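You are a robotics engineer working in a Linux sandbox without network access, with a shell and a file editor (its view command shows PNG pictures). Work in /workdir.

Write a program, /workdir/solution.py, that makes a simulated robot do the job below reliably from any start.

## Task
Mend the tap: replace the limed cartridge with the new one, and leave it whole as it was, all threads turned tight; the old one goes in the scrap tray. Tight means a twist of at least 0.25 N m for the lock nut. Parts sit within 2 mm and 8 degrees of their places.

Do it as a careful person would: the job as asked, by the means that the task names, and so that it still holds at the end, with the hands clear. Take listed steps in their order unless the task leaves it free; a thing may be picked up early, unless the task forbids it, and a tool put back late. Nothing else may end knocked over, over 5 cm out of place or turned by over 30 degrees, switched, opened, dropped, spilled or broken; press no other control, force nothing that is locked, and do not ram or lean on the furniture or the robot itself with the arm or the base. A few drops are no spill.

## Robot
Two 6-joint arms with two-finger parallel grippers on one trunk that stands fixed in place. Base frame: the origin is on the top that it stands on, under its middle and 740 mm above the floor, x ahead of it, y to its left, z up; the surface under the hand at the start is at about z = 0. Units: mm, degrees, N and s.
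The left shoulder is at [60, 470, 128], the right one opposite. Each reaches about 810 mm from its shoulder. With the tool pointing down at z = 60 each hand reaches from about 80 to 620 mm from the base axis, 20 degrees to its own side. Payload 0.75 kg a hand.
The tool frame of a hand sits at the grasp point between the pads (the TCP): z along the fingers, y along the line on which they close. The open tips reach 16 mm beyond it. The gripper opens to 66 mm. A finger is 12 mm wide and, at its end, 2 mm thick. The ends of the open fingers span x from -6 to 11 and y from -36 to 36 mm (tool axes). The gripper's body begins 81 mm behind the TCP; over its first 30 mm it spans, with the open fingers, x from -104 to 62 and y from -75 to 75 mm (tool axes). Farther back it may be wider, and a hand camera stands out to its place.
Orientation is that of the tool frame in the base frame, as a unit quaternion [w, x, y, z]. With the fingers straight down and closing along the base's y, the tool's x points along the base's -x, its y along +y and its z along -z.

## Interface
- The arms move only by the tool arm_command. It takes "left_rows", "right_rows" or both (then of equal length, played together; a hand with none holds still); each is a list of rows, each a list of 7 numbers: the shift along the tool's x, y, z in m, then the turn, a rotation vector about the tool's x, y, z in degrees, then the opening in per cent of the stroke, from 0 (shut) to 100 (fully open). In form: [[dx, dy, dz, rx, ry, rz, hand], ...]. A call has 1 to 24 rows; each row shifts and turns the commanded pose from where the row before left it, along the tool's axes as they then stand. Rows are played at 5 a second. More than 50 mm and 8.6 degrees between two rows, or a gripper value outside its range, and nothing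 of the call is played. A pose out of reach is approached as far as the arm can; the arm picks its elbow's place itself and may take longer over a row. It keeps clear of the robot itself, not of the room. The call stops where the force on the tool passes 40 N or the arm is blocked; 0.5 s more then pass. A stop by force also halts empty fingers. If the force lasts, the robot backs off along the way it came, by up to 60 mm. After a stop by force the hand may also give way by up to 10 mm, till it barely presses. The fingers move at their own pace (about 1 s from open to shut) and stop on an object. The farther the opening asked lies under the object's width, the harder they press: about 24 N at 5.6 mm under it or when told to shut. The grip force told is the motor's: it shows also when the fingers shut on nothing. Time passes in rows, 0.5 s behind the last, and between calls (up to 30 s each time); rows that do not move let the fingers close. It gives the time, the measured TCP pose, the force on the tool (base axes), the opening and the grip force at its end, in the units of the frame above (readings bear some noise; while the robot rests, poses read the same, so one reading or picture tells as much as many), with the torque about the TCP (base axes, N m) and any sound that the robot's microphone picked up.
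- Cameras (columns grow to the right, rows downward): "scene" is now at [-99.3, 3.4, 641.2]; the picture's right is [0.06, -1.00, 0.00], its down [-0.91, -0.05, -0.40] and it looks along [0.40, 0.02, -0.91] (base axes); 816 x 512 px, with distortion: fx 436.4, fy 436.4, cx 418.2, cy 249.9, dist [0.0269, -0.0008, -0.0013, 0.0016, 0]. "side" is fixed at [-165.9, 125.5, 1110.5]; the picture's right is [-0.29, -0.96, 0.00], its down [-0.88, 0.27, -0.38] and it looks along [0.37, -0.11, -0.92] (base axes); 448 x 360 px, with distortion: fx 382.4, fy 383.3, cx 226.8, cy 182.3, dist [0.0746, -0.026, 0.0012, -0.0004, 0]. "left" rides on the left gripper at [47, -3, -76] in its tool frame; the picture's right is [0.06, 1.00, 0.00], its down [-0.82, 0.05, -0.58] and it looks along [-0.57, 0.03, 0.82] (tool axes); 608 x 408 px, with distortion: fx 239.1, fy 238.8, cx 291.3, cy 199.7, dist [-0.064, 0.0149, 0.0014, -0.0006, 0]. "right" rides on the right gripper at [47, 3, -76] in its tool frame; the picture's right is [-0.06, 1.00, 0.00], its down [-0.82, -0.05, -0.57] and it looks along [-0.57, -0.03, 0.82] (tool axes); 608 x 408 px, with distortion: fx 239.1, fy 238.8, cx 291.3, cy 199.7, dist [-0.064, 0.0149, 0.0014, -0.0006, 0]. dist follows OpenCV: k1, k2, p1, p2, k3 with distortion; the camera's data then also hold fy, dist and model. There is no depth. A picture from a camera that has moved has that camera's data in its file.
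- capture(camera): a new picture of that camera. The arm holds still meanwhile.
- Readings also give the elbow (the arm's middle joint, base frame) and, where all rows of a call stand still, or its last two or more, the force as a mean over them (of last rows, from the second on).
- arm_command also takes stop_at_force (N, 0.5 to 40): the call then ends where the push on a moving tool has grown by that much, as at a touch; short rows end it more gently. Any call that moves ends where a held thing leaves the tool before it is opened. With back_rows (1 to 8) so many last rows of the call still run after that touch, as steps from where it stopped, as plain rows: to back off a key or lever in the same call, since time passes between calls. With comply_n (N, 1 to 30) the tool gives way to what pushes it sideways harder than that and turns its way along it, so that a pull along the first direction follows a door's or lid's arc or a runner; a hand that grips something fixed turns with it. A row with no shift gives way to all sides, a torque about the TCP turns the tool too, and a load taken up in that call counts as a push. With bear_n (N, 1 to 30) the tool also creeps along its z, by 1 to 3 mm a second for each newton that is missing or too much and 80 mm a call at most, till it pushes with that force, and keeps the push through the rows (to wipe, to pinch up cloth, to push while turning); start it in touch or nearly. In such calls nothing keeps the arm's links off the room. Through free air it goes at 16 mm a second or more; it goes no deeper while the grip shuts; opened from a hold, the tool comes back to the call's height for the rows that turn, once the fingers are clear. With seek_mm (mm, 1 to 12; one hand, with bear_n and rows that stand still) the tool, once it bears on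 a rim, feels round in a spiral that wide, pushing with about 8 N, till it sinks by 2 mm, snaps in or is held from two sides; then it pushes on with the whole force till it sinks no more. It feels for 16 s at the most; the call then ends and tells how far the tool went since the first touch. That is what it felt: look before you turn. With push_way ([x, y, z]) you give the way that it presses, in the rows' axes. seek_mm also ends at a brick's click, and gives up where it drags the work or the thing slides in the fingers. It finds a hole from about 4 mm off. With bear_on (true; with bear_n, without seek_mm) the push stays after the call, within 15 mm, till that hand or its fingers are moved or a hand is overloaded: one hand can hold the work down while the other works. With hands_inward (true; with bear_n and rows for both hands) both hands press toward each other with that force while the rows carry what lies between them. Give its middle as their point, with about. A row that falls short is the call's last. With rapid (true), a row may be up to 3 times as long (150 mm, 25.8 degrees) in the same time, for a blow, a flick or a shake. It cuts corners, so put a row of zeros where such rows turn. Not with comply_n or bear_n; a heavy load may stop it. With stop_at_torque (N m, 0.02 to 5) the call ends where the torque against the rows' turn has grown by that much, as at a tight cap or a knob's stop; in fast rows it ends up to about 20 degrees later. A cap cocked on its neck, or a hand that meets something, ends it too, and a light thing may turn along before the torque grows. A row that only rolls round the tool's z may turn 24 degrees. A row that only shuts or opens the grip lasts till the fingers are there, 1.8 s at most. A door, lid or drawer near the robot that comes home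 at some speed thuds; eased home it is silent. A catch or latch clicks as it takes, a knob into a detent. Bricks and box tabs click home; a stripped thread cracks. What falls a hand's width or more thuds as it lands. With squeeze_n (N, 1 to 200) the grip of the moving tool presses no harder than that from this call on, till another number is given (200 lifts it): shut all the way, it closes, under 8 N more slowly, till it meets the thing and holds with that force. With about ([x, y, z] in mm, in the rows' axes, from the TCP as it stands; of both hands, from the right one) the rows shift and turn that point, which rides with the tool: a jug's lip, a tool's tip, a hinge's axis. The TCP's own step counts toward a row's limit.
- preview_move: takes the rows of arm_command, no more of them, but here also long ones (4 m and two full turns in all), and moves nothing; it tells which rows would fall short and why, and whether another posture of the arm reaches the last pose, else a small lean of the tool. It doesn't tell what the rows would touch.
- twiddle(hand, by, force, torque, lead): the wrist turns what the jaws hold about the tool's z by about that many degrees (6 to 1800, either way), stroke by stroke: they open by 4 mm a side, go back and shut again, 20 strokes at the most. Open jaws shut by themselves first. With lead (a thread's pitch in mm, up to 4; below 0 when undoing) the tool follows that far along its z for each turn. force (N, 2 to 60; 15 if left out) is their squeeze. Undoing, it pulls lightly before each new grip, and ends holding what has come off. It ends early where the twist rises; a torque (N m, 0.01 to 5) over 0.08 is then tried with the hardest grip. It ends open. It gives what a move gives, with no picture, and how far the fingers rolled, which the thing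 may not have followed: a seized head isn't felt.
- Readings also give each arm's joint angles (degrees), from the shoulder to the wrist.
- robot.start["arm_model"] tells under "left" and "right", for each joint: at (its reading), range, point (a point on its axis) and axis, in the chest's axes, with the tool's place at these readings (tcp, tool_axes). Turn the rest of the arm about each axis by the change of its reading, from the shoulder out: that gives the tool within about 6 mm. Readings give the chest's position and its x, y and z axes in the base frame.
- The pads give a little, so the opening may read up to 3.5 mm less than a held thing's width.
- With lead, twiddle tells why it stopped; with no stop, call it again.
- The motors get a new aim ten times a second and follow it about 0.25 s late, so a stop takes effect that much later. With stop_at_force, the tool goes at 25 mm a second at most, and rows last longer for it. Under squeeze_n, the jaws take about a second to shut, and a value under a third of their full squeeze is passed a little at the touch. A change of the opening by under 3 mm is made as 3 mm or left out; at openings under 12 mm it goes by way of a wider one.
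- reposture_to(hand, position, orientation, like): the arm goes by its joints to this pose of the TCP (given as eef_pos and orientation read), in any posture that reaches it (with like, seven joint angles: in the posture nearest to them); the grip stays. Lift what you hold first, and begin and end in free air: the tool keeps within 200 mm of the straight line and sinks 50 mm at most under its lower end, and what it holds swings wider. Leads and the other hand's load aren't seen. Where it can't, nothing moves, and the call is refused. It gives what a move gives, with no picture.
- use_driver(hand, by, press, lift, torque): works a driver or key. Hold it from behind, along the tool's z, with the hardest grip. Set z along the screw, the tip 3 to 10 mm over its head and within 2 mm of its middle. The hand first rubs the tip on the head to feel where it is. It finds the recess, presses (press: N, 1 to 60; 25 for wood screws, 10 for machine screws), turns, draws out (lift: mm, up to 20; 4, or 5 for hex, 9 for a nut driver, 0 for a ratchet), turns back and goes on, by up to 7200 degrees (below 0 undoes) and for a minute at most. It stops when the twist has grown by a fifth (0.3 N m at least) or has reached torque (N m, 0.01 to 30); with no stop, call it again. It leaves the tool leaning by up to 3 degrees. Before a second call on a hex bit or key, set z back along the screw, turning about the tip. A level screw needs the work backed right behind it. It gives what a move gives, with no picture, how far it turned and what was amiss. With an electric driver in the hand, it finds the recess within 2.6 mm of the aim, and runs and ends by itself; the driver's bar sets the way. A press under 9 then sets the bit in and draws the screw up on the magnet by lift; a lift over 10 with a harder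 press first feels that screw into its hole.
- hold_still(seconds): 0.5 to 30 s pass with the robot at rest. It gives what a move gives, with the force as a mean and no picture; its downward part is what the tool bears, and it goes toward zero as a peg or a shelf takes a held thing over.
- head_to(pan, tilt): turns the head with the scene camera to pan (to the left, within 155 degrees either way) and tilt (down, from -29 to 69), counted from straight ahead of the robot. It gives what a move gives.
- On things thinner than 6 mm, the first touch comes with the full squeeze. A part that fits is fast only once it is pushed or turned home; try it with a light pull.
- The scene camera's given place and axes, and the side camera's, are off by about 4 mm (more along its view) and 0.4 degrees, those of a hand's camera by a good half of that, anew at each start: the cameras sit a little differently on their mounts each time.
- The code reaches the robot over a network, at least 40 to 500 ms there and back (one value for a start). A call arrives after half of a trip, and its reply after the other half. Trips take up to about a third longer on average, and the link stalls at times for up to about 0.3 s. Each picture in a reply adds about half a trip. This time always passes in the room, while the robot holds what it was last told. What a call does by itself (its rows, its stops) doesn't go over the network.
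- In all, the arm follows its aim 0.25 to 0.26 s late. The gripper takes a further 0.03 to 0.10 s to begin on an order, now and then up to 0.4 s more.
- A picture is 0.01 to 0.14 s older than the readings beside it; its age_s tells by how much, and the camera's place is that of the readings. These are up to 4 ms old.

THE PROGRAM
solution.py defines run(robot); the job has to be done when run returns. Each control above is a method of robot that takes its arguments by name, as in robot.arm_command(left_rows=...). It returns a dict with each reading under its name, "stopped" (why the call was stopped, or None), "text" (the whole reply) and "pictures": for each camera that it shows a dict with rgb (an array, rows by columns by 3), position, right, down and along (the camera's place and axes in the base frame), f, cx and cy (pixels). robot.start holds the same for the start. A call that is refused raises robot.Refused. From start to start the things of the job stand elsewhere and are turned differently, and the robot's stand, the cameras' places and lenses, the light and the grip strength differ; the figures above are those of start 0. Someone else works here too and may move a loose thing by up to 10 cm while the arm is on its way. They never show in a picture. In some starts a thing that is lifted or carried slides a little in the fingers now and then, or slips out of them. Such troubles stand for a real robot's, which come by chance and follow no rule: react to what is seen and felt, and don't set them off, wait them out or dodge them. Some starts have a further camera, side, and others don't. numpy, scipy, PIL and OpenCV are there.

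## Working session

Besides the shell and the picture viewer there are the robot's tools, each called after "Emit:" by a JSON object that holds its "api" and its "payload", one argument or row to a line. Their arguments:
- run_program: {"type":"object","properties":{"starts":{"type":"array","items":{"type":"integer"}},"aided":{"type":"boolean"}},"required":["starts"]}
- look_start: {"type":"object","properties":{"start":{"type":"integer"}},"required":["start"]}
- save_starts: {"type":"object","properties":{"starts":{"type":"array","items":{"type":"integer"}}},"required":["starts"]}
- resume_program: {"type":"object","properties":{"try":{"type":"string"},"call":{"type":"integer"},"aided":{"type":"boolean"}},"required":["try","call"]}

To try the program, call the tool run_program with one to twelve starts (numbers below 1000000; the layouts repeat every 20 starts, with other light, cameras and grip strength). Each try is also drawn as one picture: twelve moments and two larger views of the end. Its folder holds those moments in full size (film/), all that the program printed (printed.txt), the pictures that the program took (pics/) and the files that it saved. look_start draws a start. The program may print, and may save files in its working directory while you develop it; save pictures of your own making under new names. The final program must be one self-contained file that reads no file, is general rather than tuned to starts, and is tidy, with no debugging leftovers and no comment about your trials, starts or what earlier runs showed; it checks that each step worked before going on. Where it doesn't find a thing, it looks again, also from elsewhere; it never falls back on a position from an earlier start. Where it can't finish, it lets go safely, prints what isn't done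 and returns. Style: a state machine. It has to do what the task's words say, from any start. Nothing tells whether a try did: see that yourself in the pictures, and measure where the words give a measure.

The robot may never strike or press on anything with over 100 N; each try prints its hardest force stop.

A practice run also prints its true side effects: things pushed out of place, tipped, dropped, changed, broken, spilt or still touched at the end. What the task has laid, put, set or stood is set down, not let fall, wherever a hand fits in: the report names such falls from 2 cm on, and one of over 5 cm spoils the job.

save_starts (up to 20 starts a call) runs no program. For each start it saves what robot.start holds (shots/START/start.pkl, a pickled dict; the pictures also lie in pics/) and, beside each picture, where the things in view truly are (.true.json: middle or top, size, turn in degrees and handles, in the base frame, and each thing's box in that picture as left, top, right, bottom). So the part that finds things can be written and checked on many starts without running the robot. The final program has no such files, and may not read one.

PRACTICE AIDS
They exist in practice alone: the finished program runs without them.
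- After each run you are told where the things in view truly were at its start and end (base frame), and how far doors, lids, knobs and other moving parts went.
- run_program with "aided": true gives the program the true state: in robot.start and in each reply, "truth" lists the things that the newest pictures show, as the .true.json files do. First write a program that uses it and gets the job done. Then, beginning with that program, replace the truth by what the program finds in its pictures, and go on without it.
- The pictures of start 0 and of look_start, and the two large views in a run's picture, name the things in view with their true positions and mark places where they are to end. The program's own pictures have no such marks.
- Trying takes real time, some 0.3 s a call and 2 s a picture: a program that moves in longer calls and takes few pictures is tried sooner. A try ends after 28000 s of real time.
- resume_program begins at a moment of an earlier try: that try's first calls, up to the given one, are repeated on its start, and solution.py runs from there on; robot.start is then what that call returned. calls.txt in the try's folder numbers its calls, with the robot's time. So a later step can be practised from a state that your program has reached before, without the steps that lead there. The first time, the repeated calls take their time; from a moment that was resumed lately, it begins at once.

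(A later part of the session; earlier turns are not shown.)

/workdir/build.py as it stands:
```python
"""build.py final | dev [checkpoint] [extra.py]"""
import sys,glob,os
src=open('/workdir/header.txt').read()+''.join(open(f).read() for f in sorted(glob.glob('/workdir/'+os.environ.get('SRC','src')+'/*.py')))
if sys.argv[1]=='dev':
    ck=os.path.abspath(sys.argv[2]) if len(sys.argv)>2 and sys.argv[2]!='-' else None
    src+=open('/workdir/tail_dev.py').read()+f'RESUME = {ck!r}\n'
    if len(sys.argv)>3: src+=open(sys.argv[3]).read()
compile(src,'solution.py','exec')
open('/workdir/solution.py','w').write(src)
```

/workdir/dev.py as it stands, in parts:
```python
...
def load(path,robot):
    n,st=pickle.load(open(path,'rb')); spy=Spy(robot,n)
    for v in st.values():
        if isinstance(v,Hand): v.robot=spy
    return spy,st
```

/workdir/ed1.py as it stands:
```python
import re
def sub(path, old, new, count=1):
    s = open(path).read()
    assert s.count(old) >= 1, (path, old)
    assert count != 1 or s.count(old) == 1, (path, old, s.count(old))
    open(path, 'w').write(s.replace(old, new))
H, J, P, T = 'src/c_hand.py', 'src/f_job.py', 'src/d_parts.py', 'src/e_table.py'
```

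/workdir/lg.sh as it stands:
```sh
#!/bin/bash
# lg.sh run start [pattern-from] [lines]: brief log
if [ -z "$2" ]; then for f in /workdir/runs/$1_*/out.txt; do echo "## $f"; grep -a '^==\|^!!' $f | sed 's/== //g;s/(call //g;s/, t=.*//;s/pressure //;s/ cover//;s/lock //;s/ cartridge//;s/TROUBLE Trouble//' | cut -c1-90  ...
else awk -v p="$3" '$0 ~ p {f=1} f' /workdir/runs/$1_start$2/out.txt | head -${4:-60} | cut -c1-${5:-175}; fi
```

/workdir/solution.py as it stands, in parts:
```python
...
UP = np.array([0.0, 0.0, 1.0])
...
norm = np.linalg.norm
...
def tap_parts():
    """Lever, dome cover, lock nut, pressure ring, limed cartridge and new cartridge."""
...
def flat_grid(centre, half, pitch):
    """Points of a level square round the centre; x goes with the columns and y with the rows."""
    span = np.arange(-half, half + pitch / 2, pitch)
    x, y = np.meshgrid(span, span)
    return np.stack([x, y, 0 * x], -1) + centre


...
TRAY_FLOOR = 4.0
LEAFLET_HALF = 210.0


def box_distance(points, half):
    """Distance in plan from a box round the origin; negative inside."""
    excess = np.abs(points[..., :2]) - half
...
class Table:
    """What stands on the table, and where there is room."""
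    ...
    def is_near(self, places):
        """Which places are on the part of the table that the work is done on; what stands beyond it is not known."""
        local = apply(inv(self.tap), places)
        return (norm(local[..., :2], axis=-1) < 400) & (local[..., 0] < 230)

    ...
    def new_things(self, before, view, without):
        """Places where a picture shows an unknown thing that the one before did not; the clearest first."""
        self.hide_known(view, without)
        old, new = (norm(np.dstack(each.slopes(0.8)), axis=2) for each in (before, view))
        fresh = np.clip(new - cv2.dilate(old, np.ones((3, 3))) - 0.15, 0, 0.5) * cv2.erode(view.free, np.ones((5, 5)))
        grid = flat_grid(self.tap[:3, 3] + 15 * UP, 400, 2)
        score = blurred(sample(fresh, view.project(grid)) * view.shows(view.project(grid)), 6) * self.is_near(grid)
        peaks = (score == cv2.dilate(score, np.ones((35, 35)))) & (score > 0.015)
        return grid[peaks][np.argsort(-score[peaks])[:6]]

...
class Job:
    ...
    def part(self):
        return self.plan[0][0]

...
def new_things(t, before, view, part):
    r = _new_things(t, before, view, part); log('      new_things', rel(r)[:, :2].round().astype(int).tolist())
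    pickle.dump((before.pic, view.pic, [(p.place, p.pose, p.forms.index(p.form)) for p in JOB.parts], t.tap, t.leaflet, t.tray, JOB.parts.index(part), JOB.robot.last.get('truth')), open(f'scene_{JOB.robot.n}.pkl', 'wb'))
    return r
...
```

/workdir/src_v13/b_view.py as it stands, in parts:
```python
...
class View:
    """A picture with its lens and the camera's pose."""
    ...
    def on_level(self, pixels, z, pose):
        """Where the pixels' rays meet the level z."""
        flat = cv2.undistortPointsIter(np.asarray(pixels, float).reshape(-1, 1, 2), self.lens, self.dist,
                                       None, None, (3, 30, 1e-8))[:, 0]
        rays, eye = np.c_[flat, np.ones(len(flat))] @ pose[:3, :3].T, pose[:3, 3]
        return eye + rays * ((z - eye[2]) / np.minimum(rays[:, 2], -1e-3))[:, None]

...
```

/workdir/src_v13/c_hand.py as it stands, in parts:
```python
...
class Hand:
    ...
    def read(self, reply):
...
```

Emit:
{"api": "run_program", "payload": {
  "starts": [818,838,858,804,811,815,816,819,812,813,814,817],
  "aided": true
}}

```text
start 818: the program ran to its end; ended at 1176 s after 642 calls; force stops 0; side effects: none; picture: runs/077_start818/film.png
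truly, at the start (base frame, mm): cartridge middle [312.0, 359.0, 40.0], turned -54.0 degrees; dome cover middle [288.0, 220.0, 95.0], turned -90.0 degrees; tap lever middle [254.0, 220.0, 132.0], turned -90.0 degrees; scrap tray top [284.0, -93.0, 4.0], turned -127.0 degrees; toilet roll middle [468.0, -400.0, 49.0], turned -11.0 degrees; leaflet middle [545.0, 284.0, 133.0], turned -75.0 degrees
truly, at the end (base frame, mm): cartridge middle [288.0, 220.0, 93.0], turned -90.0 degrees; dome cover middle [287.0, 220.0, 95.0], turned -90.0 degrees; tap lever middle [254.0, 219.0, 132.0], turned -90.0 degrees; limed cartridge middle [290.0, -91.0, 44.0], turned -89.0 degrees; scrap tray top [284.0, -93.0, 4.0], turned -127.0 degrees; toilet roll middle [468.0, -400.0, 49.0], turned -11.0 degrees; leaflet middle [546.0, 284.0, 133.0], turned -75.0 degrees
Setback: the lever slipped.
The lever is on the table.
The dome cover is on the table.
The lock nut is on the table.
The pressure ring is on the table.
The limed cartridge is in the tray.
The new cartridge is on the tap.
The pressure ring is on the tap.
The lock nut is on the tap.
The dome cover is on the tap.
Setback: the lever has yet to be stood up.
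Setback: the lever slipped.
Setback: the lever has to be taken anew.
The lever is on the tap.
The tap is mended.

start 838: the program ran to its end; ended at 780 s after 467 calls; force stops 0; side effects: none; picture: runs/077_start838/film.png
truly, at the start (base frame, mm): cartridge middle [312.0, 359.0, 40.0], turned -54.0 degrees; dome cover middle [288.0, 220.0, 95.0], turned -90.0 degrees; tap lever middle [254.0, 220.0, 132.0], turned -90.0 degrees; scrap tray top [284.0, -93.0, 4.0], turned -127.0 degrees; toilet roll middle [468.0, -400.0, 49.0], turned -11.0 degrees; leaflet middle [545.0, 284.0, 133.0], turned -75.0 degrees
truly, at the end (base frame, mm): cartridge middle [288.0, 220.0, 93.0], turned -90.0 degrees; dome cover middle [287.0, 220.0, 95.0], turned -90.0 degrees; tap lever middle [254.0, 220.0, 132.0], turned -90.0 degrees; limed cartridge middle [288.0, -93.0, 44.0], turned -88.0 degrees; scrap tray top [284.0, -93.0, 4.0], turned -127.0 degrees; toilet roll middle [468.0, -400.0, 49.0], turned -11.0 degrees; leaflet middle [545.0, 284.0, 133.0], turned -75.0 degrees
The lever is on the table.
The dome cover is on the table.
The lock nut is on the table.
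The pressure ring is on the table.
The limed cartridge is in the tray.
The new cartridge is on the tap.
The pressure ring is on the tap.
The lock nut is on the tap.
The dome cover is on the tap.
The lever is on the tap.
The tap is mended.

start 858: the program ran to its end; ended at 1623 s after 868 calls; force stops 0; side effects: none; picture: runs/077_start858/film.png
truly, at the start (base frame, mm): cartridge middle [312.0, 359.0, 40.0], turned -54.0 degrees; dome cover middle [288.0, 220.0, 95.0], turned -90.0 degrees; tap lever middle [254.0, 220.0, 132.0], turned -90.0 degrees; scrap tray top [284.0, -93.0, 4.0], turned -127.0 degrees; toilet roll middle [468.0, -400.0, 49.0], turned -11.0 degrees; leaflet middle [545.0, 284.0, 133.0], turned -75.0 degrees
truly, at the end (base frame, mm): cartridge middle [288.0, 220.0, 93.0], turned -89.0 degrees; pressure ring middle [317.0, 646.0, 5.0], turned -99.0 degrees; dome cover middle [302.0, 86.0, 19.0], turned -90.0 degrees; tap lever middle [185.0, 76.0, 17.0], turned -90.0 degrees; lock nut middle [120.0, 159.0, 15.0], turned -36.0 degrees; limed cartridge middle [285.0, -94.0, 44.0], turned -90.0 degrees; scrap tray top [284.0, -93.0, 4.0], turned -127.0 degrees; toilet roll middle [468.0, -400.0, 49.0], turned -11.0 degrees; leaflet middle [545.0, 284.0, 133.0], turned -75.0 degrees
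The lever is on the table.
The dome cover is on the table.
The lock nut is on the table.
The pressure ring is on the table.
The limed cartridge is in the tray.
The new cartridge is on the tap.
Setback: the pressure ring is no longer where it was.
Setback: the pressure ring is not to be found.
Setback: the fingers missed the pressure ring.
Setback: the pressure ring is not to be found.
Setback: the fingers missed the pressure ring.
Setback: the fingers missed the pressure ring.
Setback: the pressure ring is not to be found.
Setback: the fingers missed the pressure ring.
Setback: the fingers missed the pressure ring.
Setback: the pressure ring is not to be found.
Setback: the fingers missed the pressure ring.
Setback: the fingers missed the pressure ring.
Not done: pressure ring to the tap, lock nut to the tap, dome cover to the tap, lever to the tap.

start 804: the program ran to its end; ended at 881 s after 499 calls; force stops 0; side effects: none; picture: runs/077_start804/film.png
truly, at the start (base frame, mm): cartridge middle [414.0, 127.0, 40.0], turned 58.0 degrees; dome cover middle [338.0, 20.0, 95.0], turned -90.0 degrees; tap lever middle [304.0, 20.0, 132.0], turned -90.0 degrees; scrap tray top [236.0, -158.0, 4.0], turned -121.0 degrees; scrap tray middle [236.0, -158.0, 15.0], turned -121.0 degrees; leaflet middle [606.0, 2.0, 133.0], turned -101.0 degrees
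truly, at the end (base frame, mm): cartridge middle [338.0, 20.0, 93.0], turned -91.0 degrees; dome cover middle [338.0, 20.0, 95.0], turned -90.0 degrees; tap lever middle [304.0, 20.0, 132.0], turned -91.0 degrees; limed cartridge middle [238.0, -164.0, 44.0], turned -87.0 degrees; scrap tray top [236.0, -158.0, 4.0], turned -121.0 degrees; toilet roll middle [518.0, -600.0, 49.0], turned -11.0 degrees; scrap tray middle [236.0, -158.0, 15.0], turned -121.0 degrees; airer arm middle [598.0, -320.0, 6.0], turned 6.0 degrees
The lever is on the table.
The dome cover is on the table.
The lock nut is on the table.
The pressure ring is on the table.
The limed cartridge is in the tray.
The new cartridge is on the tap.
Setback: the pressure ring is no longer where it was.
The pressure ring is on the tap.
The lock nut is on the tap.
The dome cover is on the tap.
The lever is on the tap.
The tap is mended.

start 811: the program ran to its end; ended at 856 s after 486 calls; force stops 0; side effects: none; picture: runs/077_start811/film.png
truly, at the start (base frame, mm): cartridge middle [344.0, 105.0, 40.0], turned -157.0 degrees; dome cover middle [338.0, 20.0, 95.0], turned -90.0 degrees; tap lever middle [304.0, 20.0, 132.0], turned -90.0 degrees; scrap tray top [277.0, -183.0, 4.0], turned -122.0 degrees; scrap tray middle [277.0, -183.0, 15.0], turned -122.0 degrees; leaflet middle [545.0, 4.0, 133.0], turned -72.0 degrees
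truly, at the end (base frame, mm): cartridge middle [338.0, 20.0, 93.0], turned -90.0 degrees; dome cover middle [338.0, 21.0, 95.0], turned -90.0 degrees; tap lever middle [304.0, 20.0, 132.0], turned -90.0 degrees; limed cartridge middle [277.0, -180.0, 44.0], turned -90.0 degrees; scrap tray top [277.0, -183.0, 4.0], turned -122.0 degrees; toilet roll middle [518.0, -600.0, 49.0], turned -11.0 degrees; scrap tray middle [277.0, -183.0, 15.0], turned -122.0 degrees; airer arm middle [598.0, -320.0, 6.0], turned 6.0 degrees
The lever is on the table.
The dome cover is on the table.
The lock nut is on the table.
The pressure ring is on the table.
The limed cartridge is in the tray.
The new cartridge is on the tap.
The pressure ring is on the tap.
The lock nut is on the tap.
The dome cover is on the tap.
The lever is on the tap.
The tap is mended.

start 815: the program ran to its end; ended at 981 s after 523 calls; force stops 0; side effects: none; picture: runs/077_start815/film.png
truly, at the start (base frame, mm): cartridge middle [189.0, 105.0, 40.0], turned 149.0 degrees; dome cover middle [238.0, 20.0, 95.0], turned -90.0 degrees; tap lever middle [204.0, 20.0, 132.0], turned -90.0 degrees; scrap tray top [206.0, -158.0, 4.0], turned -127.0 degrees; leaflet middle [477.0, 121.0, 133.0], turned -104.0 degrees; scrap tray middle [206.0, -158.0, 15.0], turned -127.0 degrees; airer arm middle [498.0, -320.0, 6.0], turned 6.0 degrees
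truly, at the end (base frame, mm): cartridge middle [238.0, 20.0, 93.0], turned -90.0 degrees; dome cover middle [237.0, 20.0, 95.0], turned -91.0 degrees; tap lever middle [204.0, 20.0, 132.0], turned -90.0 degrees; limed cartridge middle [208.0, -157.0, 44.0], turned -89.0 degrees; scrap tray top [206.0, -158.0, 4.0], turned -127.0 degrees; toilet roll middle [418.0, -600.0, 49.0], turned -11.0 degrees; airer arm middle [498.0, -320.0, 6.0], turned 6.0 degrees; scrap tray middle [206.0, -158.0, 15.0], turned -127.0 degrees; leaflet middle [477.0, 121.0, 133.0], turned -104.0 degrees
The lever is on the table.
The dome cover is on the table.
The lock nut is on the table.
The pressure ring is on the table.
The limed cartridge is in the tray.
The new cartridge is on the tap.
The pressure ring is on the tap.
Setback: something is in the way to the lock nut.
The lock nut is on the tap.
Setback: the dome cover is no longer where it was.
The dome cover is on the tap.
The lever is on the tap.
The tap is mended.

start 816: the program ran to its end; ended at 874 s after 468 calls; force stops 0; side effects: none; picture: runs/077_start816/film.png
truly, at the start (base frame, mm): cartridge middle [303.0, 162.0, 40.0], turned 114.0 degrees; dome cover middle [288.0, 20.0, 95.0], turned -90.0 degrees; tap lever middle [254.0, 20.0, 132.0], turned -90.0 degrees; scrap tray top [208.0, -261.0, 4.0], turned -78.0 degrees; scrap tray middle [208.0, -261.0, 15.0], turned -78.0 degrees; leaflet middle [520.0, -36.0, 133.0], turned -111.0 degrees
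truly, at the end (base frame, mm): cartridge middle [288.0, 20.0, 93.0], turned -89.0 degrees; dome cover middle [288.0, 20.0, 95.0], turned -91.0 degrees; tap lever middle [254.0, 19.0, 132.0], turned -89.0 degrees; limed cartridge middle [203.0, -264.0, 44.0], turned -87.0 degrees; scrap tray top [208.0, -261.0, 4.0], turned -78.0 degrees; toilet roll middle [468.0, -600.0, 49.0], turned -11.0 degrees; scrap tray middle [208.0, -261.0, 15.0], turned -78.0 degrees; airer arm middle [548.0, -320.0, 6.0], turned 6.0 degrees
The lever is on the table.
The dome cover is on the table.
The lock nut is on the table.
The pressure ring is on the table.
The limed cartridge is in the tray.
The new cartridge is on the tap.
The pressure ring is on the tap.
The lock nut is on the tap.
The dome cover is on the tap.
The lever is on the tap.
The tap is mended.

start 819: the program ran to its end; ended at 927 s after 476 calls; force stops 0; side effects: none; picture: runs/077_start819/film.png
truly, at the start (base frame, mm): cartridge middle [216.0, 109.0, 40.0], turned -117.0 degrees; dome cover middle [288.0, 20.0, 95.0], turned -90.0 degrees; tap lever middle [254.0, 20.0, 132.0], turned -90.0 degrees; scrap tray top [174.0, -204.0, 4.0], turned -102.0 degrees; scrap tray middle [174.0, -204.0, 15.0], turned -102.0 degrees; leaflet middle [571.0, 116.0, 133.0], turned -86.0 degrees
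truly, at the end (base frame, mm): cartridge middle [288.0, 20.0, 93.0], turned -90.0 degrees; dome cover middle [288.0, 21.0, 95.0], turned -90.0 degrees; tap lever middle [254.0, 21.0, 132.0], turned -90.0 degrees; limed cartridge middle [186.0, -209.0, 44.0], turned -86.0 degrees; scrap tray top [174.0, -204.0, 4.0], turned -102.0 degrees; toilet roll middle [468.0, -600.0, 49.0], turned -11.0 degrees; airer arm middle [548.0, -320.0, 6.0], turned 6.0 degrees; scrap tray middle [174.0, -204.0, 15.0], turned -102.0 degrees
The lever is on the table.
The dome cover is on the table.
The lock nut is on the table.
The pressure ring is on the table.
The limed cartridge is in the tray.
The new cartridge is on the tap.
The pressure ring is on the tap.
The lock nut is on the tap.
The dome cover is on the tap.
The lever is on the tap.
The tap is mended.

start 812: the program ran to its end; ended at 779 s after 477 calls; force stops 0; side effects: none; picture: runs/077_start812/film.png
truly, at the start (base frame, mm): cartridge middle [82.0, 215.0, 40.0], turned 89.0 degrees; dome cover middle [238.0, 120.0, 95.0], turned -90.0 degrees; tap lever middle [204.0, 120.0, 132.0], turned -90.0 degrees; scrap tray top [168.0, -110.0, 4.0], turned -97.0 degrees; toilet roll middle [418.0, -500.0, 49.0], turned -11.0 degrees; leaflet middle [507.0, 131.0, 133.0], turned -102.0 degrees; airer arm middle [498.0, -220.0, 6.0], turned 6.0 degrees
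truly, at the end (base frame, mm): cartridge middle [238.0, 120.0, 93.0], turned -89.0 degrees; dome cover middle [238.0, 120.0, 95.0], turned -91.0 degrees; tap lever middle [204.0, 119.0, 132.0], turned -89.0 degrees; limed cartridge middle [173.0, -118.0, 44.0], turned -92.0 degrees; scrap tray top [168.0, -110.0, 4.0], turned -97.0 degrees; toilet roll middle [418.0, -500.0, 49.0], turned -11.0 degrees; airer arm middle [498.0, -220.0, 6.0], turned 6.0 degrees; leaflet middle [507.0, 131.0, 133.0], turned -102.0 degrees
The lever is on the table.
The dome cover is on the table.
The lock nut is on the table.
The pressure ring is on the table.
The limed cartridge is in the tray.
The new cartridge is on the tap.
The pressure ring is on the tap.
The lock nut is on the tap.
The dome cover is on the tap.
The lever is on the tap.
The tap is mended.

start 813: the program ran to its end; ended at 753 s after 428 calls; force stops 0; side effects: none; picture: runs/077_start813/film.png
truly, at the start (base frame, mm): cartridge middle [221.0, 274.0, 40.0], turned -34.0 degrees; dome cover middle [338.0, 120.0, 95.0], turned -90.0 degrees; tap lever middle [304.0, 120.0, 132.0], turned -90.0 degrees; scrap tray top [172.0, -59.0, 4.0], turned -84.0 degrees; toilet roll middle [518.0, -500.0, 49.0], turned -11.0 degrees; leaflet middle [551.0, 73.0, 133.0], turned -93.0 degrees
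truly, at the end (base frame, mm): cartridge middle [338.0, 120.0, 93.0], turned -89.0 degrees; dome cover middle [338.0, 120.0, 95.0], turned -90.0 degrees; tap lever middle [304.0, 119.0, 132.0], turned -89.0 degrees; limed cartridge middle [168.0, -61.0, 44.0], turned -90.0 degrees; scrap tray top [172.0, -59.0, 4.0], turned -84.0 degrees; toilet roll middle [518.0, -500.0, 49.0], turned -11.0 degrees
The lever is on the table.
The dome cover is on the table.
The lock nut is on the table.
The pressure ring is on the table.
The limed cartridge is in the tray.
The new cartridge is on the tap.
The pressure ring is on the tap.
The lock nut is on the tap.
The dome cover is on the tap.
The lever is on the tap.
The tap is mended.

start 814: the program ran to its end; ended at 762 s after 424 calls; force stops 0; side effects: none; picture: runs/077_start814/film.png
truly, at the start (base frame, mm): cartridge middle [400.0, 49.0, 40.0], turned -55.0 degrees; dome cover middle [338.0, 170.0, 95.0], turned -90.0 degrees; tap lever middle [304.0, 170.0, 132.0], turned -90.0 degrees; scrap tray top [207.0, -9.0, 4.0], turned -116.0 degrees; toilet roll middle [518.0, -450.0, 49.0], turned -11.0 degrees; scrap tray middle [207.0, -9.0, 15.0], turned -116.0 degrees; leaflet middle [589.0, 233.0, 133.0], turned -97.0 degrees
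truly, at the end (base frame, mm): cartridge middle [338.0, 170.0, 93.0], turned -89.0 degrees; dome cover middle [338.0, 171.0, 95.0], turned -90.0 degrees; tap lever middle [304.0, 169.0, 132.0], turned -89.0 degrees; limed cartridge middle [212.0, -10.0, 44.0], turned -89.0 degrees; scrap tray top [207.0, -9.0, 4.0], turned -116.0 degrees; toilet roll middle [518.0, -450.0, 49.0], turned -11.0 degrees; leaflet middle [589.0, 233.0, 133.0], turned -97.0 degrees
The lever is on the table.
The dome cover is on the table.
The lock nut is on the table.
The pressure ring is on the table.
The limed cartridge is in the tray.
The new cartridge is on the tap.
The pressure ring is on the tap.
The lock nut is on the tap.
The dome cover is on the tap.
The lever is on the tap.
The tap is mended.

start 817: the program ran to its end; ended at 824 s after 436 calls; force stops 0; side effects: none; picture: runs/077_start817/film.png
truly, at the start (base frame, mm): cartridge middle [207.0, 380.0, 40.0], turned -162.0 degrees; dome cover middle [288.0, 170.0, 95.0], turned -90.0 degrees; tap lever middle [254.0, 170.0, 132.0], turned -90.0 degrees; scrap tray top [194.0, -15.0, 4.0], turned -96.0 degrees; toilet roll middle [468.0, -450.0, 49.0], turned -11.0 degrees; leaflet middle [500.0, 221.0, 133.0], turned -93.0 degrees
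truly, at the end (base frame, mm): cartridge middle [288.0, 170.0, 93.0], turned -90.0 degrees; dome cover middle [288.0, 170.0, 95.0], turned -89.0 degrees; tap lever middle [254.0, 170.0, 132.0], turned -90.0 degrees; limed cartridge middle [198.0, -17.0, 44.0], turned -90.0 degrees; scrap tray top [194.0, -15.0, 4.0], turned -96.0 degrees; toilet roll middle [468.0, -450.0, 49.0], turned -11.0 degrees; leaflet middle [500.0, 221.0, 133.0], turned -93.0 degrees
The lever is on the table.
The dome cover is on the table.
The lock nut is on the table.
The pressure ring is on the table.
The limed cartridge is in the tray.
The new cartridge is on the tap.
The pressure ring is on the tap.
The lock nut is on the tap.
The dome cover is on the tap.
The lever is on the tap.
The tap is mended.
```

```bash
cd /workdir; ./lg.sh 077 | grep -A1 858; ./lg.sh 077 858 '== park pressure' 25 160 | sed 's/  */ /g;s/{.*//' | grep -v ' r2 \| l2 '; ./lg.sh 077 858 '== fetch pressure' 150 160 | sed 's/  */ /g;s/{.*//' | grep -v ' r2 \| l2 \|opening=66'
```

```text
## /workdir/runs/077_start858/out.txt
look_round lever 0;survey lever 0;pull lever 25;park lever 33;pull dome 44;park dome 54;unscrew nut 66;pull nut 109;park nut 117;pull ring 128;park ring 141;pull limed 154;scrap limed 166;fetch limed 178;scrap limed 200;check_tray limed 218;fetch new 224;fit new 243;inspect new 265;fetch ring 269;!!  the ring is no longer where it was;recover ring 284;search_table ring 286;!!  the ring is not to be found;recover ring 389;search_tap ring 390;pull ring 390;!!  the fingers missed the ring;recover ring 398;search_table ring 400;!!  the ring is not to be found;recover ring 526;search_tap ring 527;pull ring 527;!!  the fingers missed the ring;recover ring 536;pull ring 538;!!  the fingers missed the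 ring;recover ring 546;search_table ring 548;!!  the ring is not to be found;recover ring 688;search_tap ring 689;pull ring 689;!!  the fingers missed the ring;recover ring 696;pull ring 698;!!  the fingers missed the ring;recover ring 706;search_table ring 708;!!  the ring is not to be found;recover ring 849;search_tap ring 850;pull ring 850;!!  the fingers missed the ring;recover ring 857;pull ring 859;!!  the fingers missed the ring;give_up ring 865;
== park pressure ring (call 141, t=243)
 [143] LOOK pressure ring=[ 1.4 -1.5 168. ]/-90.0/t0
 sight_round pressure ring: [2.2 0.3 18.3][-1. -0.1] y-180.0 
 [144] l24 [9.4 169.3 182.7][-0.5 -0.2] y-4.0 F=[ 4 -2 2] Mz=-0.07 w=33.3 
 [145] l24 [19. 337.9 179.8][-1.5 -1.2] y172.6 F=[-3 -1 -2] Mz=-0.05 w=33.3 
 [147] l13 sforce=12 [23.4 348.8 28.5][-1.1 -0.] y180.0 F=[0 2 1] Mz=0.0 w=33.3 
 [153] l1 opening=52 [24.3 349.1 17.9][-0.8 0.2] y179.8 F=[2 0 0] Mz=0.03 w=52.2 
 [154] l17 [22. 348.5 179.2][-1.1 -0.1] y179.4 F=[ 1 0 -4] Mz=-0.05 w=52.2 
== pull limed cartridge (call 154, t=274)
 [155] l1 opening=40.6 [21.9 348.3 180.8][-0.8 0.] y179.4 F=[ 1 0 -2] Mz=0.04 w=40.0 
 [156] l24 [13. 179.1 180.4][-0.2 0.8] y3.3 F=[-2 1 -1] Mz=0.05 w=40.0 
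 [157] l24 [2.9 12.2 177.4][0. 1.5] y-172.5 F=[-4 3 -2] Mz=0.08 w=40.0 
 [160] l4 sforce=12 [-1.7 -1.1 124.1][-0. 0.2] y179.6 F=[1 1 2] Mz=-0.06 w=40.0 
 [164] l1 opening=0 [-3.2 -0.4 117.6][-0.4 0.5] y179.6 F=[0 0 1] Mz=-0.02 w=22.6 
== fetch pressure ring (call 269, t=466)
 [271] l3 [1.1 -1.2 182.4][0.2 -0.2] y179.7 F=[ 0 0 -3] Mz=0.04 w=65.5 
 [272] l24 [-0.1 168.2 183.2][0.6 -0.8] y-4.7 F=[ 4 -2 2] Mz=-0.05 w=65.5 
 [273] l24 [0.7 336.8 178.3][-0.2 -1.6] y171.5 F=[-4 -2 -2] Mz=-0.09 w=65.5 
 [276] LOOK pressure ring=[ 24.5 349. 5. ]/-101.0/t0
 sight_round pressure ring: [25.5 348.9 -0.1][0. 0.1] y-0.3 
 [278] l8 sforce=12 [23.7 348.7 64.][-0.3 0.1] y179.7 F=[0 0 1] Mz=0.02 w=65.5 
 [280] LOOK pressure ring=[ 24.5 349. 5. ]/-101.0/t0
 sight_round pressure ring: [25.2 348.9 -0.9][-0.1 0.] y-0.3 
 [281] l1 opening=52 [23.5 348.2 63.1][-0.3 0.] y179.8 F=[1 0 2] Mz=0.0 w=51.4 
 [282] l4 sforce=12 [23.9 350.2 28.4][-0.3 -0.] y179.4 F=[ 1 -1 2] Mz=0.05 w=51.4 
 [284] LOOK pressure ring=[ 29.5 426. 5. ]/-99.0/t0
 sight_round pressure ring: None 
!! TROUBLE Trouble the pressure ring is no longer where it was
== recover pressure ring (call 284, t=496)
 [285] l1 opening=65.4 [23.5 349.9 27.5][-0.3 -0.1] y179.5 F=[ 0 -1 2] Mz=-0.07 w=65.5 
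 [286] l16 [22.3 350.4 180.2][-0.4 -0.] y179.9 F=[ 0 1 -3] Mz=0.01 w=65.5 
== search_table pressure ring (call 286, t=501)
 [288] l5 [60. 328. 181.5][0. -0.] y149.8 F=[-4 0 -3] Mz=0.06 w=65.5 
 [290] LOOK pressure ring=[ 29.5 426. 5. ]/-99.0/t0
 sight_round pressure ring: [30.7 426.6 -1.1][-0. 0.1] y-0.3 
 sight_fallen pressure ring: [34. 421. -0.2][0. -0.] y68.9 
 identify tipped 0/0 [30.7 426.7 -1.1][0. 0.] y-0.3
 [292] l24 [48.6 357.4 182.8][0.2 0.3] y14.1 F=[ 1 -1 -1] Mz=0.04 w=65.5 
 [293] l23 [39.8 385.6 180.8][-0.2 0.1] y-110.5 F=[-3 -2 -2] Mz=0.05 w=65.5 
 [295] LOOK pressure ring=[ 29.5 426. 5. ]/-99.0/t0
 sight_round pressure ring: [30.4 426. -0.5][0. 0.1] y-0.3 
 sight_fallen pressure ring: None 
 identify tipped 0/0 [30.4 426.1 -0.5][0. 0.] y-0.3
 [296] l17 [20.2 250.6 288.9][0.1 0.1] y-45.4 F=[ 0 1 -2] Mz=-0.07 w=65.5 
 new_things [[20, 398], [-94, -114], [-96, -178], [4, -176], [-174, -102], [-182, -26]]
 [299] l24 [49.1 358.3 214.2][0.3 0.1] y118.2 F=[0 0 2] Mz=-0.1 w=65.5 
 [300] l10 [59.7 398.3 184.5][0.2 -0.5] y-180.0 F=[-4 -2 -2] Mz=-0.07 w=65.5 
 [302] LOOK pressure ring=[ 29.5 426. 5. ]/-99.0/t0
 sight_round pressure ring: [30.9 426.3 -0.2][-0.1 0.1] y-0.3 
 sight_fallen pressure ring: None 
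 identify tipped 0/0 [30.8 426.3 -0.2][0. 0.] y-0.3
 [304] l24 [49.7 418.4 186.5][0.7 0.] y41.1 F=[4 3 2] Mz=0.09 w=65.5 
 [305] l24 [36.4 435. 186.3][0.5 0.4] y-98.2 F=[3 1 0] Mz=0.06 w=65.5 
 [306] l3 [35.1 436.6 186.][0.4 0.4] y-110.1 F=[1 0 1] Mz=0.08 w=65.5 
 [308] LOOK pressure ring=[ 29.5 426. 5. ]/-99.0/t0
 sight_round pressure ring: [31. 426.7 0.8][-0. -0.1] y-0.3 
 sight_fallen pressure ring: None 
 identify tipped 0/0 [31. 426.7 0.8][0. 0.] y-0.3
 [310] l20 [-52.7 -112. 173.][0.5 1.6] y179.6 F=[-2 6 -2] Mz=0.06 w=65.5 
 [312] LOOK pressure ring=[ 29.5 426. 5. ]/-99.0/t0
 sight_round pressure ring: None 
 sight_fallen pressure ring: None 
 identify None
 [315] l13 [-80.9 -76.6 181.3][-0. 0.4] y-110.5 F=[ 3 -5 2] Mz=-0.05 w=65.5 
 [317] LOOK pressure ring=[ 29.5 426. 5. ]/-99.0/t0
 sight_round pressure ring: None 
 sight_fallen pressure ring: None 
 identify None
 [319] l13 [-55.8 -178.8 181.][0.2 -0.3] y179.7 F=[-3 7 -2] Mz=0.08 w=65.5 
 [321] LOOK pressure ring=[ 29.5 426. 5. ]/-99.0/t0
 sight_round pressure ring: None 
 sight_fallen pressure ring: None 
 identify None
 [323] l13 [-82.5 -139.8 180.1][-0.1 0.3] y-110.2 F=[ 3 -7 2] Mz=-0.06 w=65.5 
 [325] LOOK pressure ring=[ 29.5 426. 5. ]/-99.0/t0
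 sight_round pressure ring: None 
 sight_fallen pressure ring: None 
 identify None
 [327] l15 [42.7 -177.4 182.5][-0.2 -0.2] y179.9 F=[-5 7 -3] Mz=0.07 w=65.5 
 [329] LOOK pressure ring=[ 29.5 426. 5. ]/-99.0/t0
 sight_round pressure ring: None 
 sight_fallen pressure ring: None 
 identify None
 [331] l13 [18.5 -138.5 180.3][-0.3 0.1] y-111.0 F=[ 5 -5 2] Mz=-0.1 w=65.5 
 [333] LOOK pressure ring=[ 29.5 426. 5. ]/-99.0/t0
 sight_round pressure ring: None 
 sight_fallen pressure ring: None 
 identify None
 [335] l10 [-134.9 -102.6 183.5][0.7 -0.1] y-179.8 F=[ 2 -6 1] Mz=0.07 w=65.5 
 [337] LOOK pressure ring=[ 29.5 426. 5. ]/-99.0/t0
 sight_round pressure ring: None 
 sight_fallen pressure ring: None 
 identify None
 [339] l13 [-159.6 -62.8 182.8][0.3 -0.6] y-110.8 F=[ 1 -4 2] Mz=-0.06 w=65.5 
 [341] LOOK pressure ring=[ 29.5 426. 5. ]/-99.0/t0
 sight_round pressure ring: None 
 sight_fallen pressure ring: None 
 identify None
 [343] l14 [-143.6 -26.2 183.1][-0.3 -0.1] y180.0 F=[ 1 -4 1] Mz=0.06 w=65.5 
 [345] LOOK pressure ring=[ 29.5 426. 5. ]/-99.0/t0
 sight_round pressure ring: None 
 sight_fallen pressure ring: None 
 identify None
 [347] l14 [-167.6 12.4 182.2][0. -0.3] y-110.9 F=[ 1 -4 2] Mz=-0.04 w=65.5 
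 [349] LOOK pressure ring=[ 29.5 426. 5. ]/-99.0/t0
 sight_round pressure ring: None 
 sight_fallen pressure ring: None 
 identify None
 [351] l20 [120.3 2.5 177.][-0.8 0.2] y-180.0 F=[-6 4 -3] Mz=0.03 w=65.5 
 [353] LOOK pressure ring=[ 29.5 426. 5. ]/-99.0/t0
 sight_round pressure ring: None 
 sight_fallen pressure ring: None 
 identify None
 [355] l13 [93.9 37.4 181.5][-0. -0.2] y-110.2 F=[ 5 -4 1] Mz=-0.06 w=65.5 
 [357] LOOK pressure ring=[ 29.5 426. 5. ]/-99.0/t0
 sight_round pressure ring: None 
 sight_fallen pressure ring: None 
 identify None
 [359] l14 [65.1 76.4 182.9][0. 0.] y180.0 F=[ 3 -3 0] Mz=0.06 w=65.5 
 [361] LOOK pressure ring=[ 29.5 426. 5. ]/-99.0/t0
 sight_round pressure ring: None 
 sight_fallen pressure ring: None 
 identify None
 [363] l13 [37.7 111.5 182.2][0.2 0.1] y-110.5 F=[ 4 -2 1] Mz=-0.09 w=65.5 
 [365] LOOK pressure ring=[ 29.5 426. 5. ]/-99.0/t0
 sight_round pressure ring: None 
 sight_fallen pressure ring: None 
 identify None
 [367] l11 [-23.3 50.1 182.7][0.1 -0.1] y180.0 F=[ 4 -4 0] Mz=0.1 w=65.5 
 [369] LOOK pressure ring=[ 29.5 426. 5. ]/-99.0/t0
 sight_round pressure ring: None 
 sight_fallen pressure ring: None 
 identify None
 [371] l13 [-50.4 84.9 181.5][0.4 -0.2] y-110.5 F=[ 3 -2 1] Mz=-0.06 w=65.5 
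 [373] LOOK pressure ring=[ 29.5 426. 5. ]/-99.0/t0
 sight_round pressure ring: None 
 sight_fallen pressure ring: None 
 identify None
 [375] l11 [-24.5 -47.4 178.2][-0.1 0.9] y179.9 F=[-2 4 -2] Mz=0.07 w=65.5 
```

```bash
cd /workdir && ls runs/077_start858/film | head -20; python3 - <<'EOF'
import cv2,numpy as np,glob,json
a=cv2.imread('runs/077_start858/pics/000_scene.png')
fs=sorted(glob.glob('runs/077_start858/pics/*_scene.png')); print(fs[:4])
b=cv2.imread(fs[2])
cv2.imwrite('v/m.png',np.hstack([a,b]))
names={}
for f in glob.glob('shots/*/pics/*.true.json'):
    try: d=json.load(open(f))
    except Exception as e: continue
    L=d if isinstance(d,list) else d.get('things',d)
    tap=[t for t in L if 'dome' in t['name']]
    if not tap: continue
    c=np.array(tap[0].get('centre',tap[0].get('top')))
    for t in L:
        p=np.array(t.get('centre',t.get('top')))
        names.setdefault(t['name'],[]).append(np.r_[(p-c)[:2],p[2]])
for k,v in names.items():
    v=np.array(v); print(k,len(v),v.min(0),v.max(0))
EOF
```

```text
00_0s.png
01_43s.png
02_93s.png
03_146s.png
04_241s.png
05_379s.png
06_616s.png
07_761s.png
08_917s.png
09_1126s.png
10_1382s.png
11_1623s.png
['runs/077_start858/pics/000_scene.png', 'runs/077_start858/pics/001_scene.png', 'runs/077_start858/pics/341_scene.png', 'runs/077_start858/pics/485_scene.png']
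cartridge 160 [-156. -121.   40.] [105. 210.  40.]
dome cover 160 [ 0.  0. 95.] [ 0.  0. 95.]
tap lever 160 [-34.   0. 132.] [-34.   0. 132.]
scrap tray 220 [-171. -313.    4.] [   9. -150.   15.]
toilet roll 104 [ 180. -620.   49.] [ 180. -620.   49.]
leaflet 160 [207. -71. 133.] [291. 101. 133.]
airer arm 44 [ 260. -340.    6.] [ 260. -340.    6.]
```

View /workdir/v/m.png

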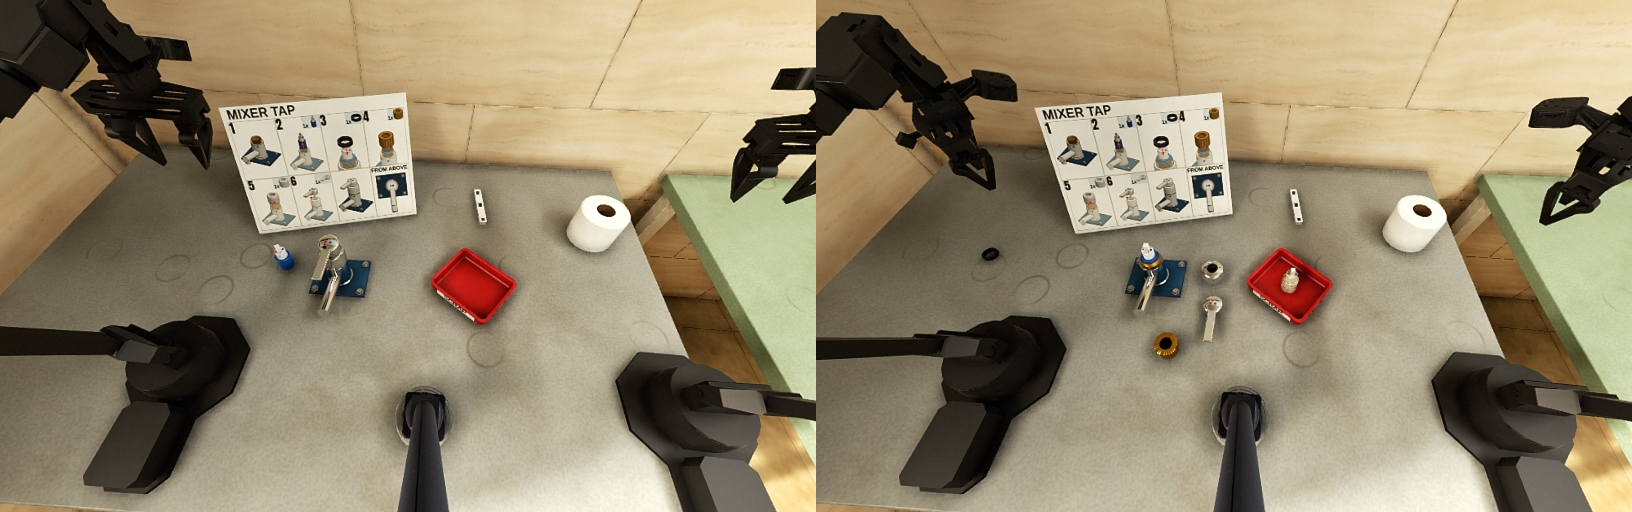

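```bash
cd /workdir && cat > t74.py <<'EOF'
import pickle, sys, glob, numpy as np, json
exec(open('src/a_geom.py').read()); exec(open('src/b_view.py').read())
np.set_printoptions(suppress=True,precision=0,linewidth=200)
s=pickle.load(open(sorted(glob.glob('runs/077_start858/scene_*.pkl'))[0],'rb'))
v=View(s[0]); tap=s[3]
print(tap[:3,3])
print(v.on_level([[430,160],[600,170],[130,148],[60,225],[0,285],[700,400]],0,v.pose)-tap[:3,3])
EOF
python3 t74.py; grep -n "is_near" src/*.py
```

```text
[287. 220.   0.]
[[ 454. -193.    0.]
 [ 439. -720.    0.]
 [ 433.  786.    0.]
 [ 106.  771.    0.]
 [ -75.  772.    0.]
 [-213. -733.    0.]]
src/e_table.py:132:    def is_near(self, places):
src/e_table.py:140:        return self.is_near(spine[0]) and self.gap(spine, part).min() > -8
src/e_table.py:155:        score = blurred(sample(fresh, view.project(grid)) * view.shows(view.project(grid)), 6) * self.is_near(grid)
src/e_table.py:179:        keep = (cost < 1e4) & (spots[:, 0] > 60) & self.is_near(spots) & (self.gap(spots, part) > part.radius)
src/f_job.py:403:        for place in filter(self.table.is_near, self.likely_places(part)):
```

```bash
cd /workdir && cat > ed7.py <<'EOF'
from ed1 import *
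sub(T, """LEAFLET_HALF = 210.0
""", """LEAFLET_HALF = 210.0
WORK_AREA = 510.0    # parts are looked for this far round the tap,
WORK_DEPTH = 280.0   # but no farther behind it than this
MOVED = 110.0        # how far someone else may move a part
""")
sub(T, """    def is_near(self, places):""", """    def is_near(self, places, margin=0.0):""")
sub(T, """(norm(local[..., :2], axis=-1) < 400) & (local[..., 0] < 230)""", """(norm(local[..., :2], axis=-1) < WORK_AREA - margin) & (local[..., 0] < WORK_DEPTH - margin)""")
sub(T, """flat_grid(self.tap[:3, 3] + 15 * UP, 400, 2)""", """flat_grid(self.tap[:3, 3] + 15 * UP, WORK_AREA, 2)""")
sub(T, """(spots[:, 0] > 60) & self.is_near(spots) & (self.gap""", """(spots[:, 0] > 60) & self.is_near(spots, MOVED) & (self.gap""")
EOF
python3 ed7.py && python3 build.py final && awk 'length>120' solution.py; grep -l "new_things" t*.py | tail -5; ls runs/*/scene_*.pkl | wc -l; ls runs/077_start858/ck_2*
```

```text
tail_dev.py
74
runs/077_start858/ck_200.pkl
runs/077_start858/ck_224.pkl
runs/077_start858/ck_243.pkl
runs/077_start858/ck_269.pkl
runs/077_start858/ck_284.pkl
runs/077_start858/ck_286.pkl
```

```bash
cd /workdir && cat > t75.py <<'EOF'
import pickle, sys, glob, numpy as np, json
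exec(open('solution.py').read())
np.set_printoptions(suppress=True,precision=0,linewidth=200)
sh=[np.array([60,470,128.]),np.array([60,-470,128.])]
for f in sorted(glob.glob('runs/*/scene_*.pkl')):
    try:
        b,v,st,tap,leaf,tray,k,truth=pickle.load(open(f,'rb'))
    except Exception as e: print(f,e); continue
    parts=tap_parts()
    for p,(pl,po,fi) in zip(parts,st): p.place,p.pose,p.form=pl,po,p.forms[fi]
    t=Table(tap,leaf,tray,parts,sh); part=parts[k]
    tr=[x for x in truth or [] if x['name'].replace('tap ','')==part.name.replace('new ','')]
    out=[]
    for WORK_AREA,WORK_DEPTH in ((400,230),(510,280)):
        r=t.new_things(View(b),View(v),part)
        if tr:
            c=np.array(tr[0].get('centre',tr[0].get('top')))
            d=norm(r[:,:2]-c[:2],axis=1); out.append((int(d.argmin()) if len(d) and d.min()<50 else None,len(r), int((norm((r-tap[:3,3])[:,:2],axis=1)>400).sum())))
        else: out.append(('-',len(r),int((norm((r-tap[:3,3])[:,:2],axis=1)>400).sum())))
    if out[0]!=out[1]: print(f[5:],part.name,out)
EOF
python3 t75.py
```

```text
runs/050_start1/scene_end.pkl too many values to unpack (expected 8)
runs/050_start11/scene_end.pkl too many values to unpack (expected 8)
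runs/050_start12/scene_end.pkl too many values to unpack (expected 8)
runs/050_start13/scene_end.pkl too many values to unpack (expected 8)
runs/050_start3/scene_end.pkl too many values to unpack (expected 8)
runs/050_start4/scene_end.pkl too many values to unpack (expected 8)
runs/050_start7/scene_end.pkl too many values to unpack (expected 8)
runs/050_start9/scene_end.pkl too many values to unpack (expected 8)
077_start858/scene_297.pkl pressure ring [(0, 6, 0), (0, 6, 2)]
077_start858/scene_434.pkl pressure ring [(0, 6, 0), (0, 6, 2)]
077_start858/scene_582.pkl pressure ring [(0, 6, 0), (0, 6, 2)]
077_start858/scene_743.pkl pressure ring [(0, 6, 0), (0, 6, 2)]
```

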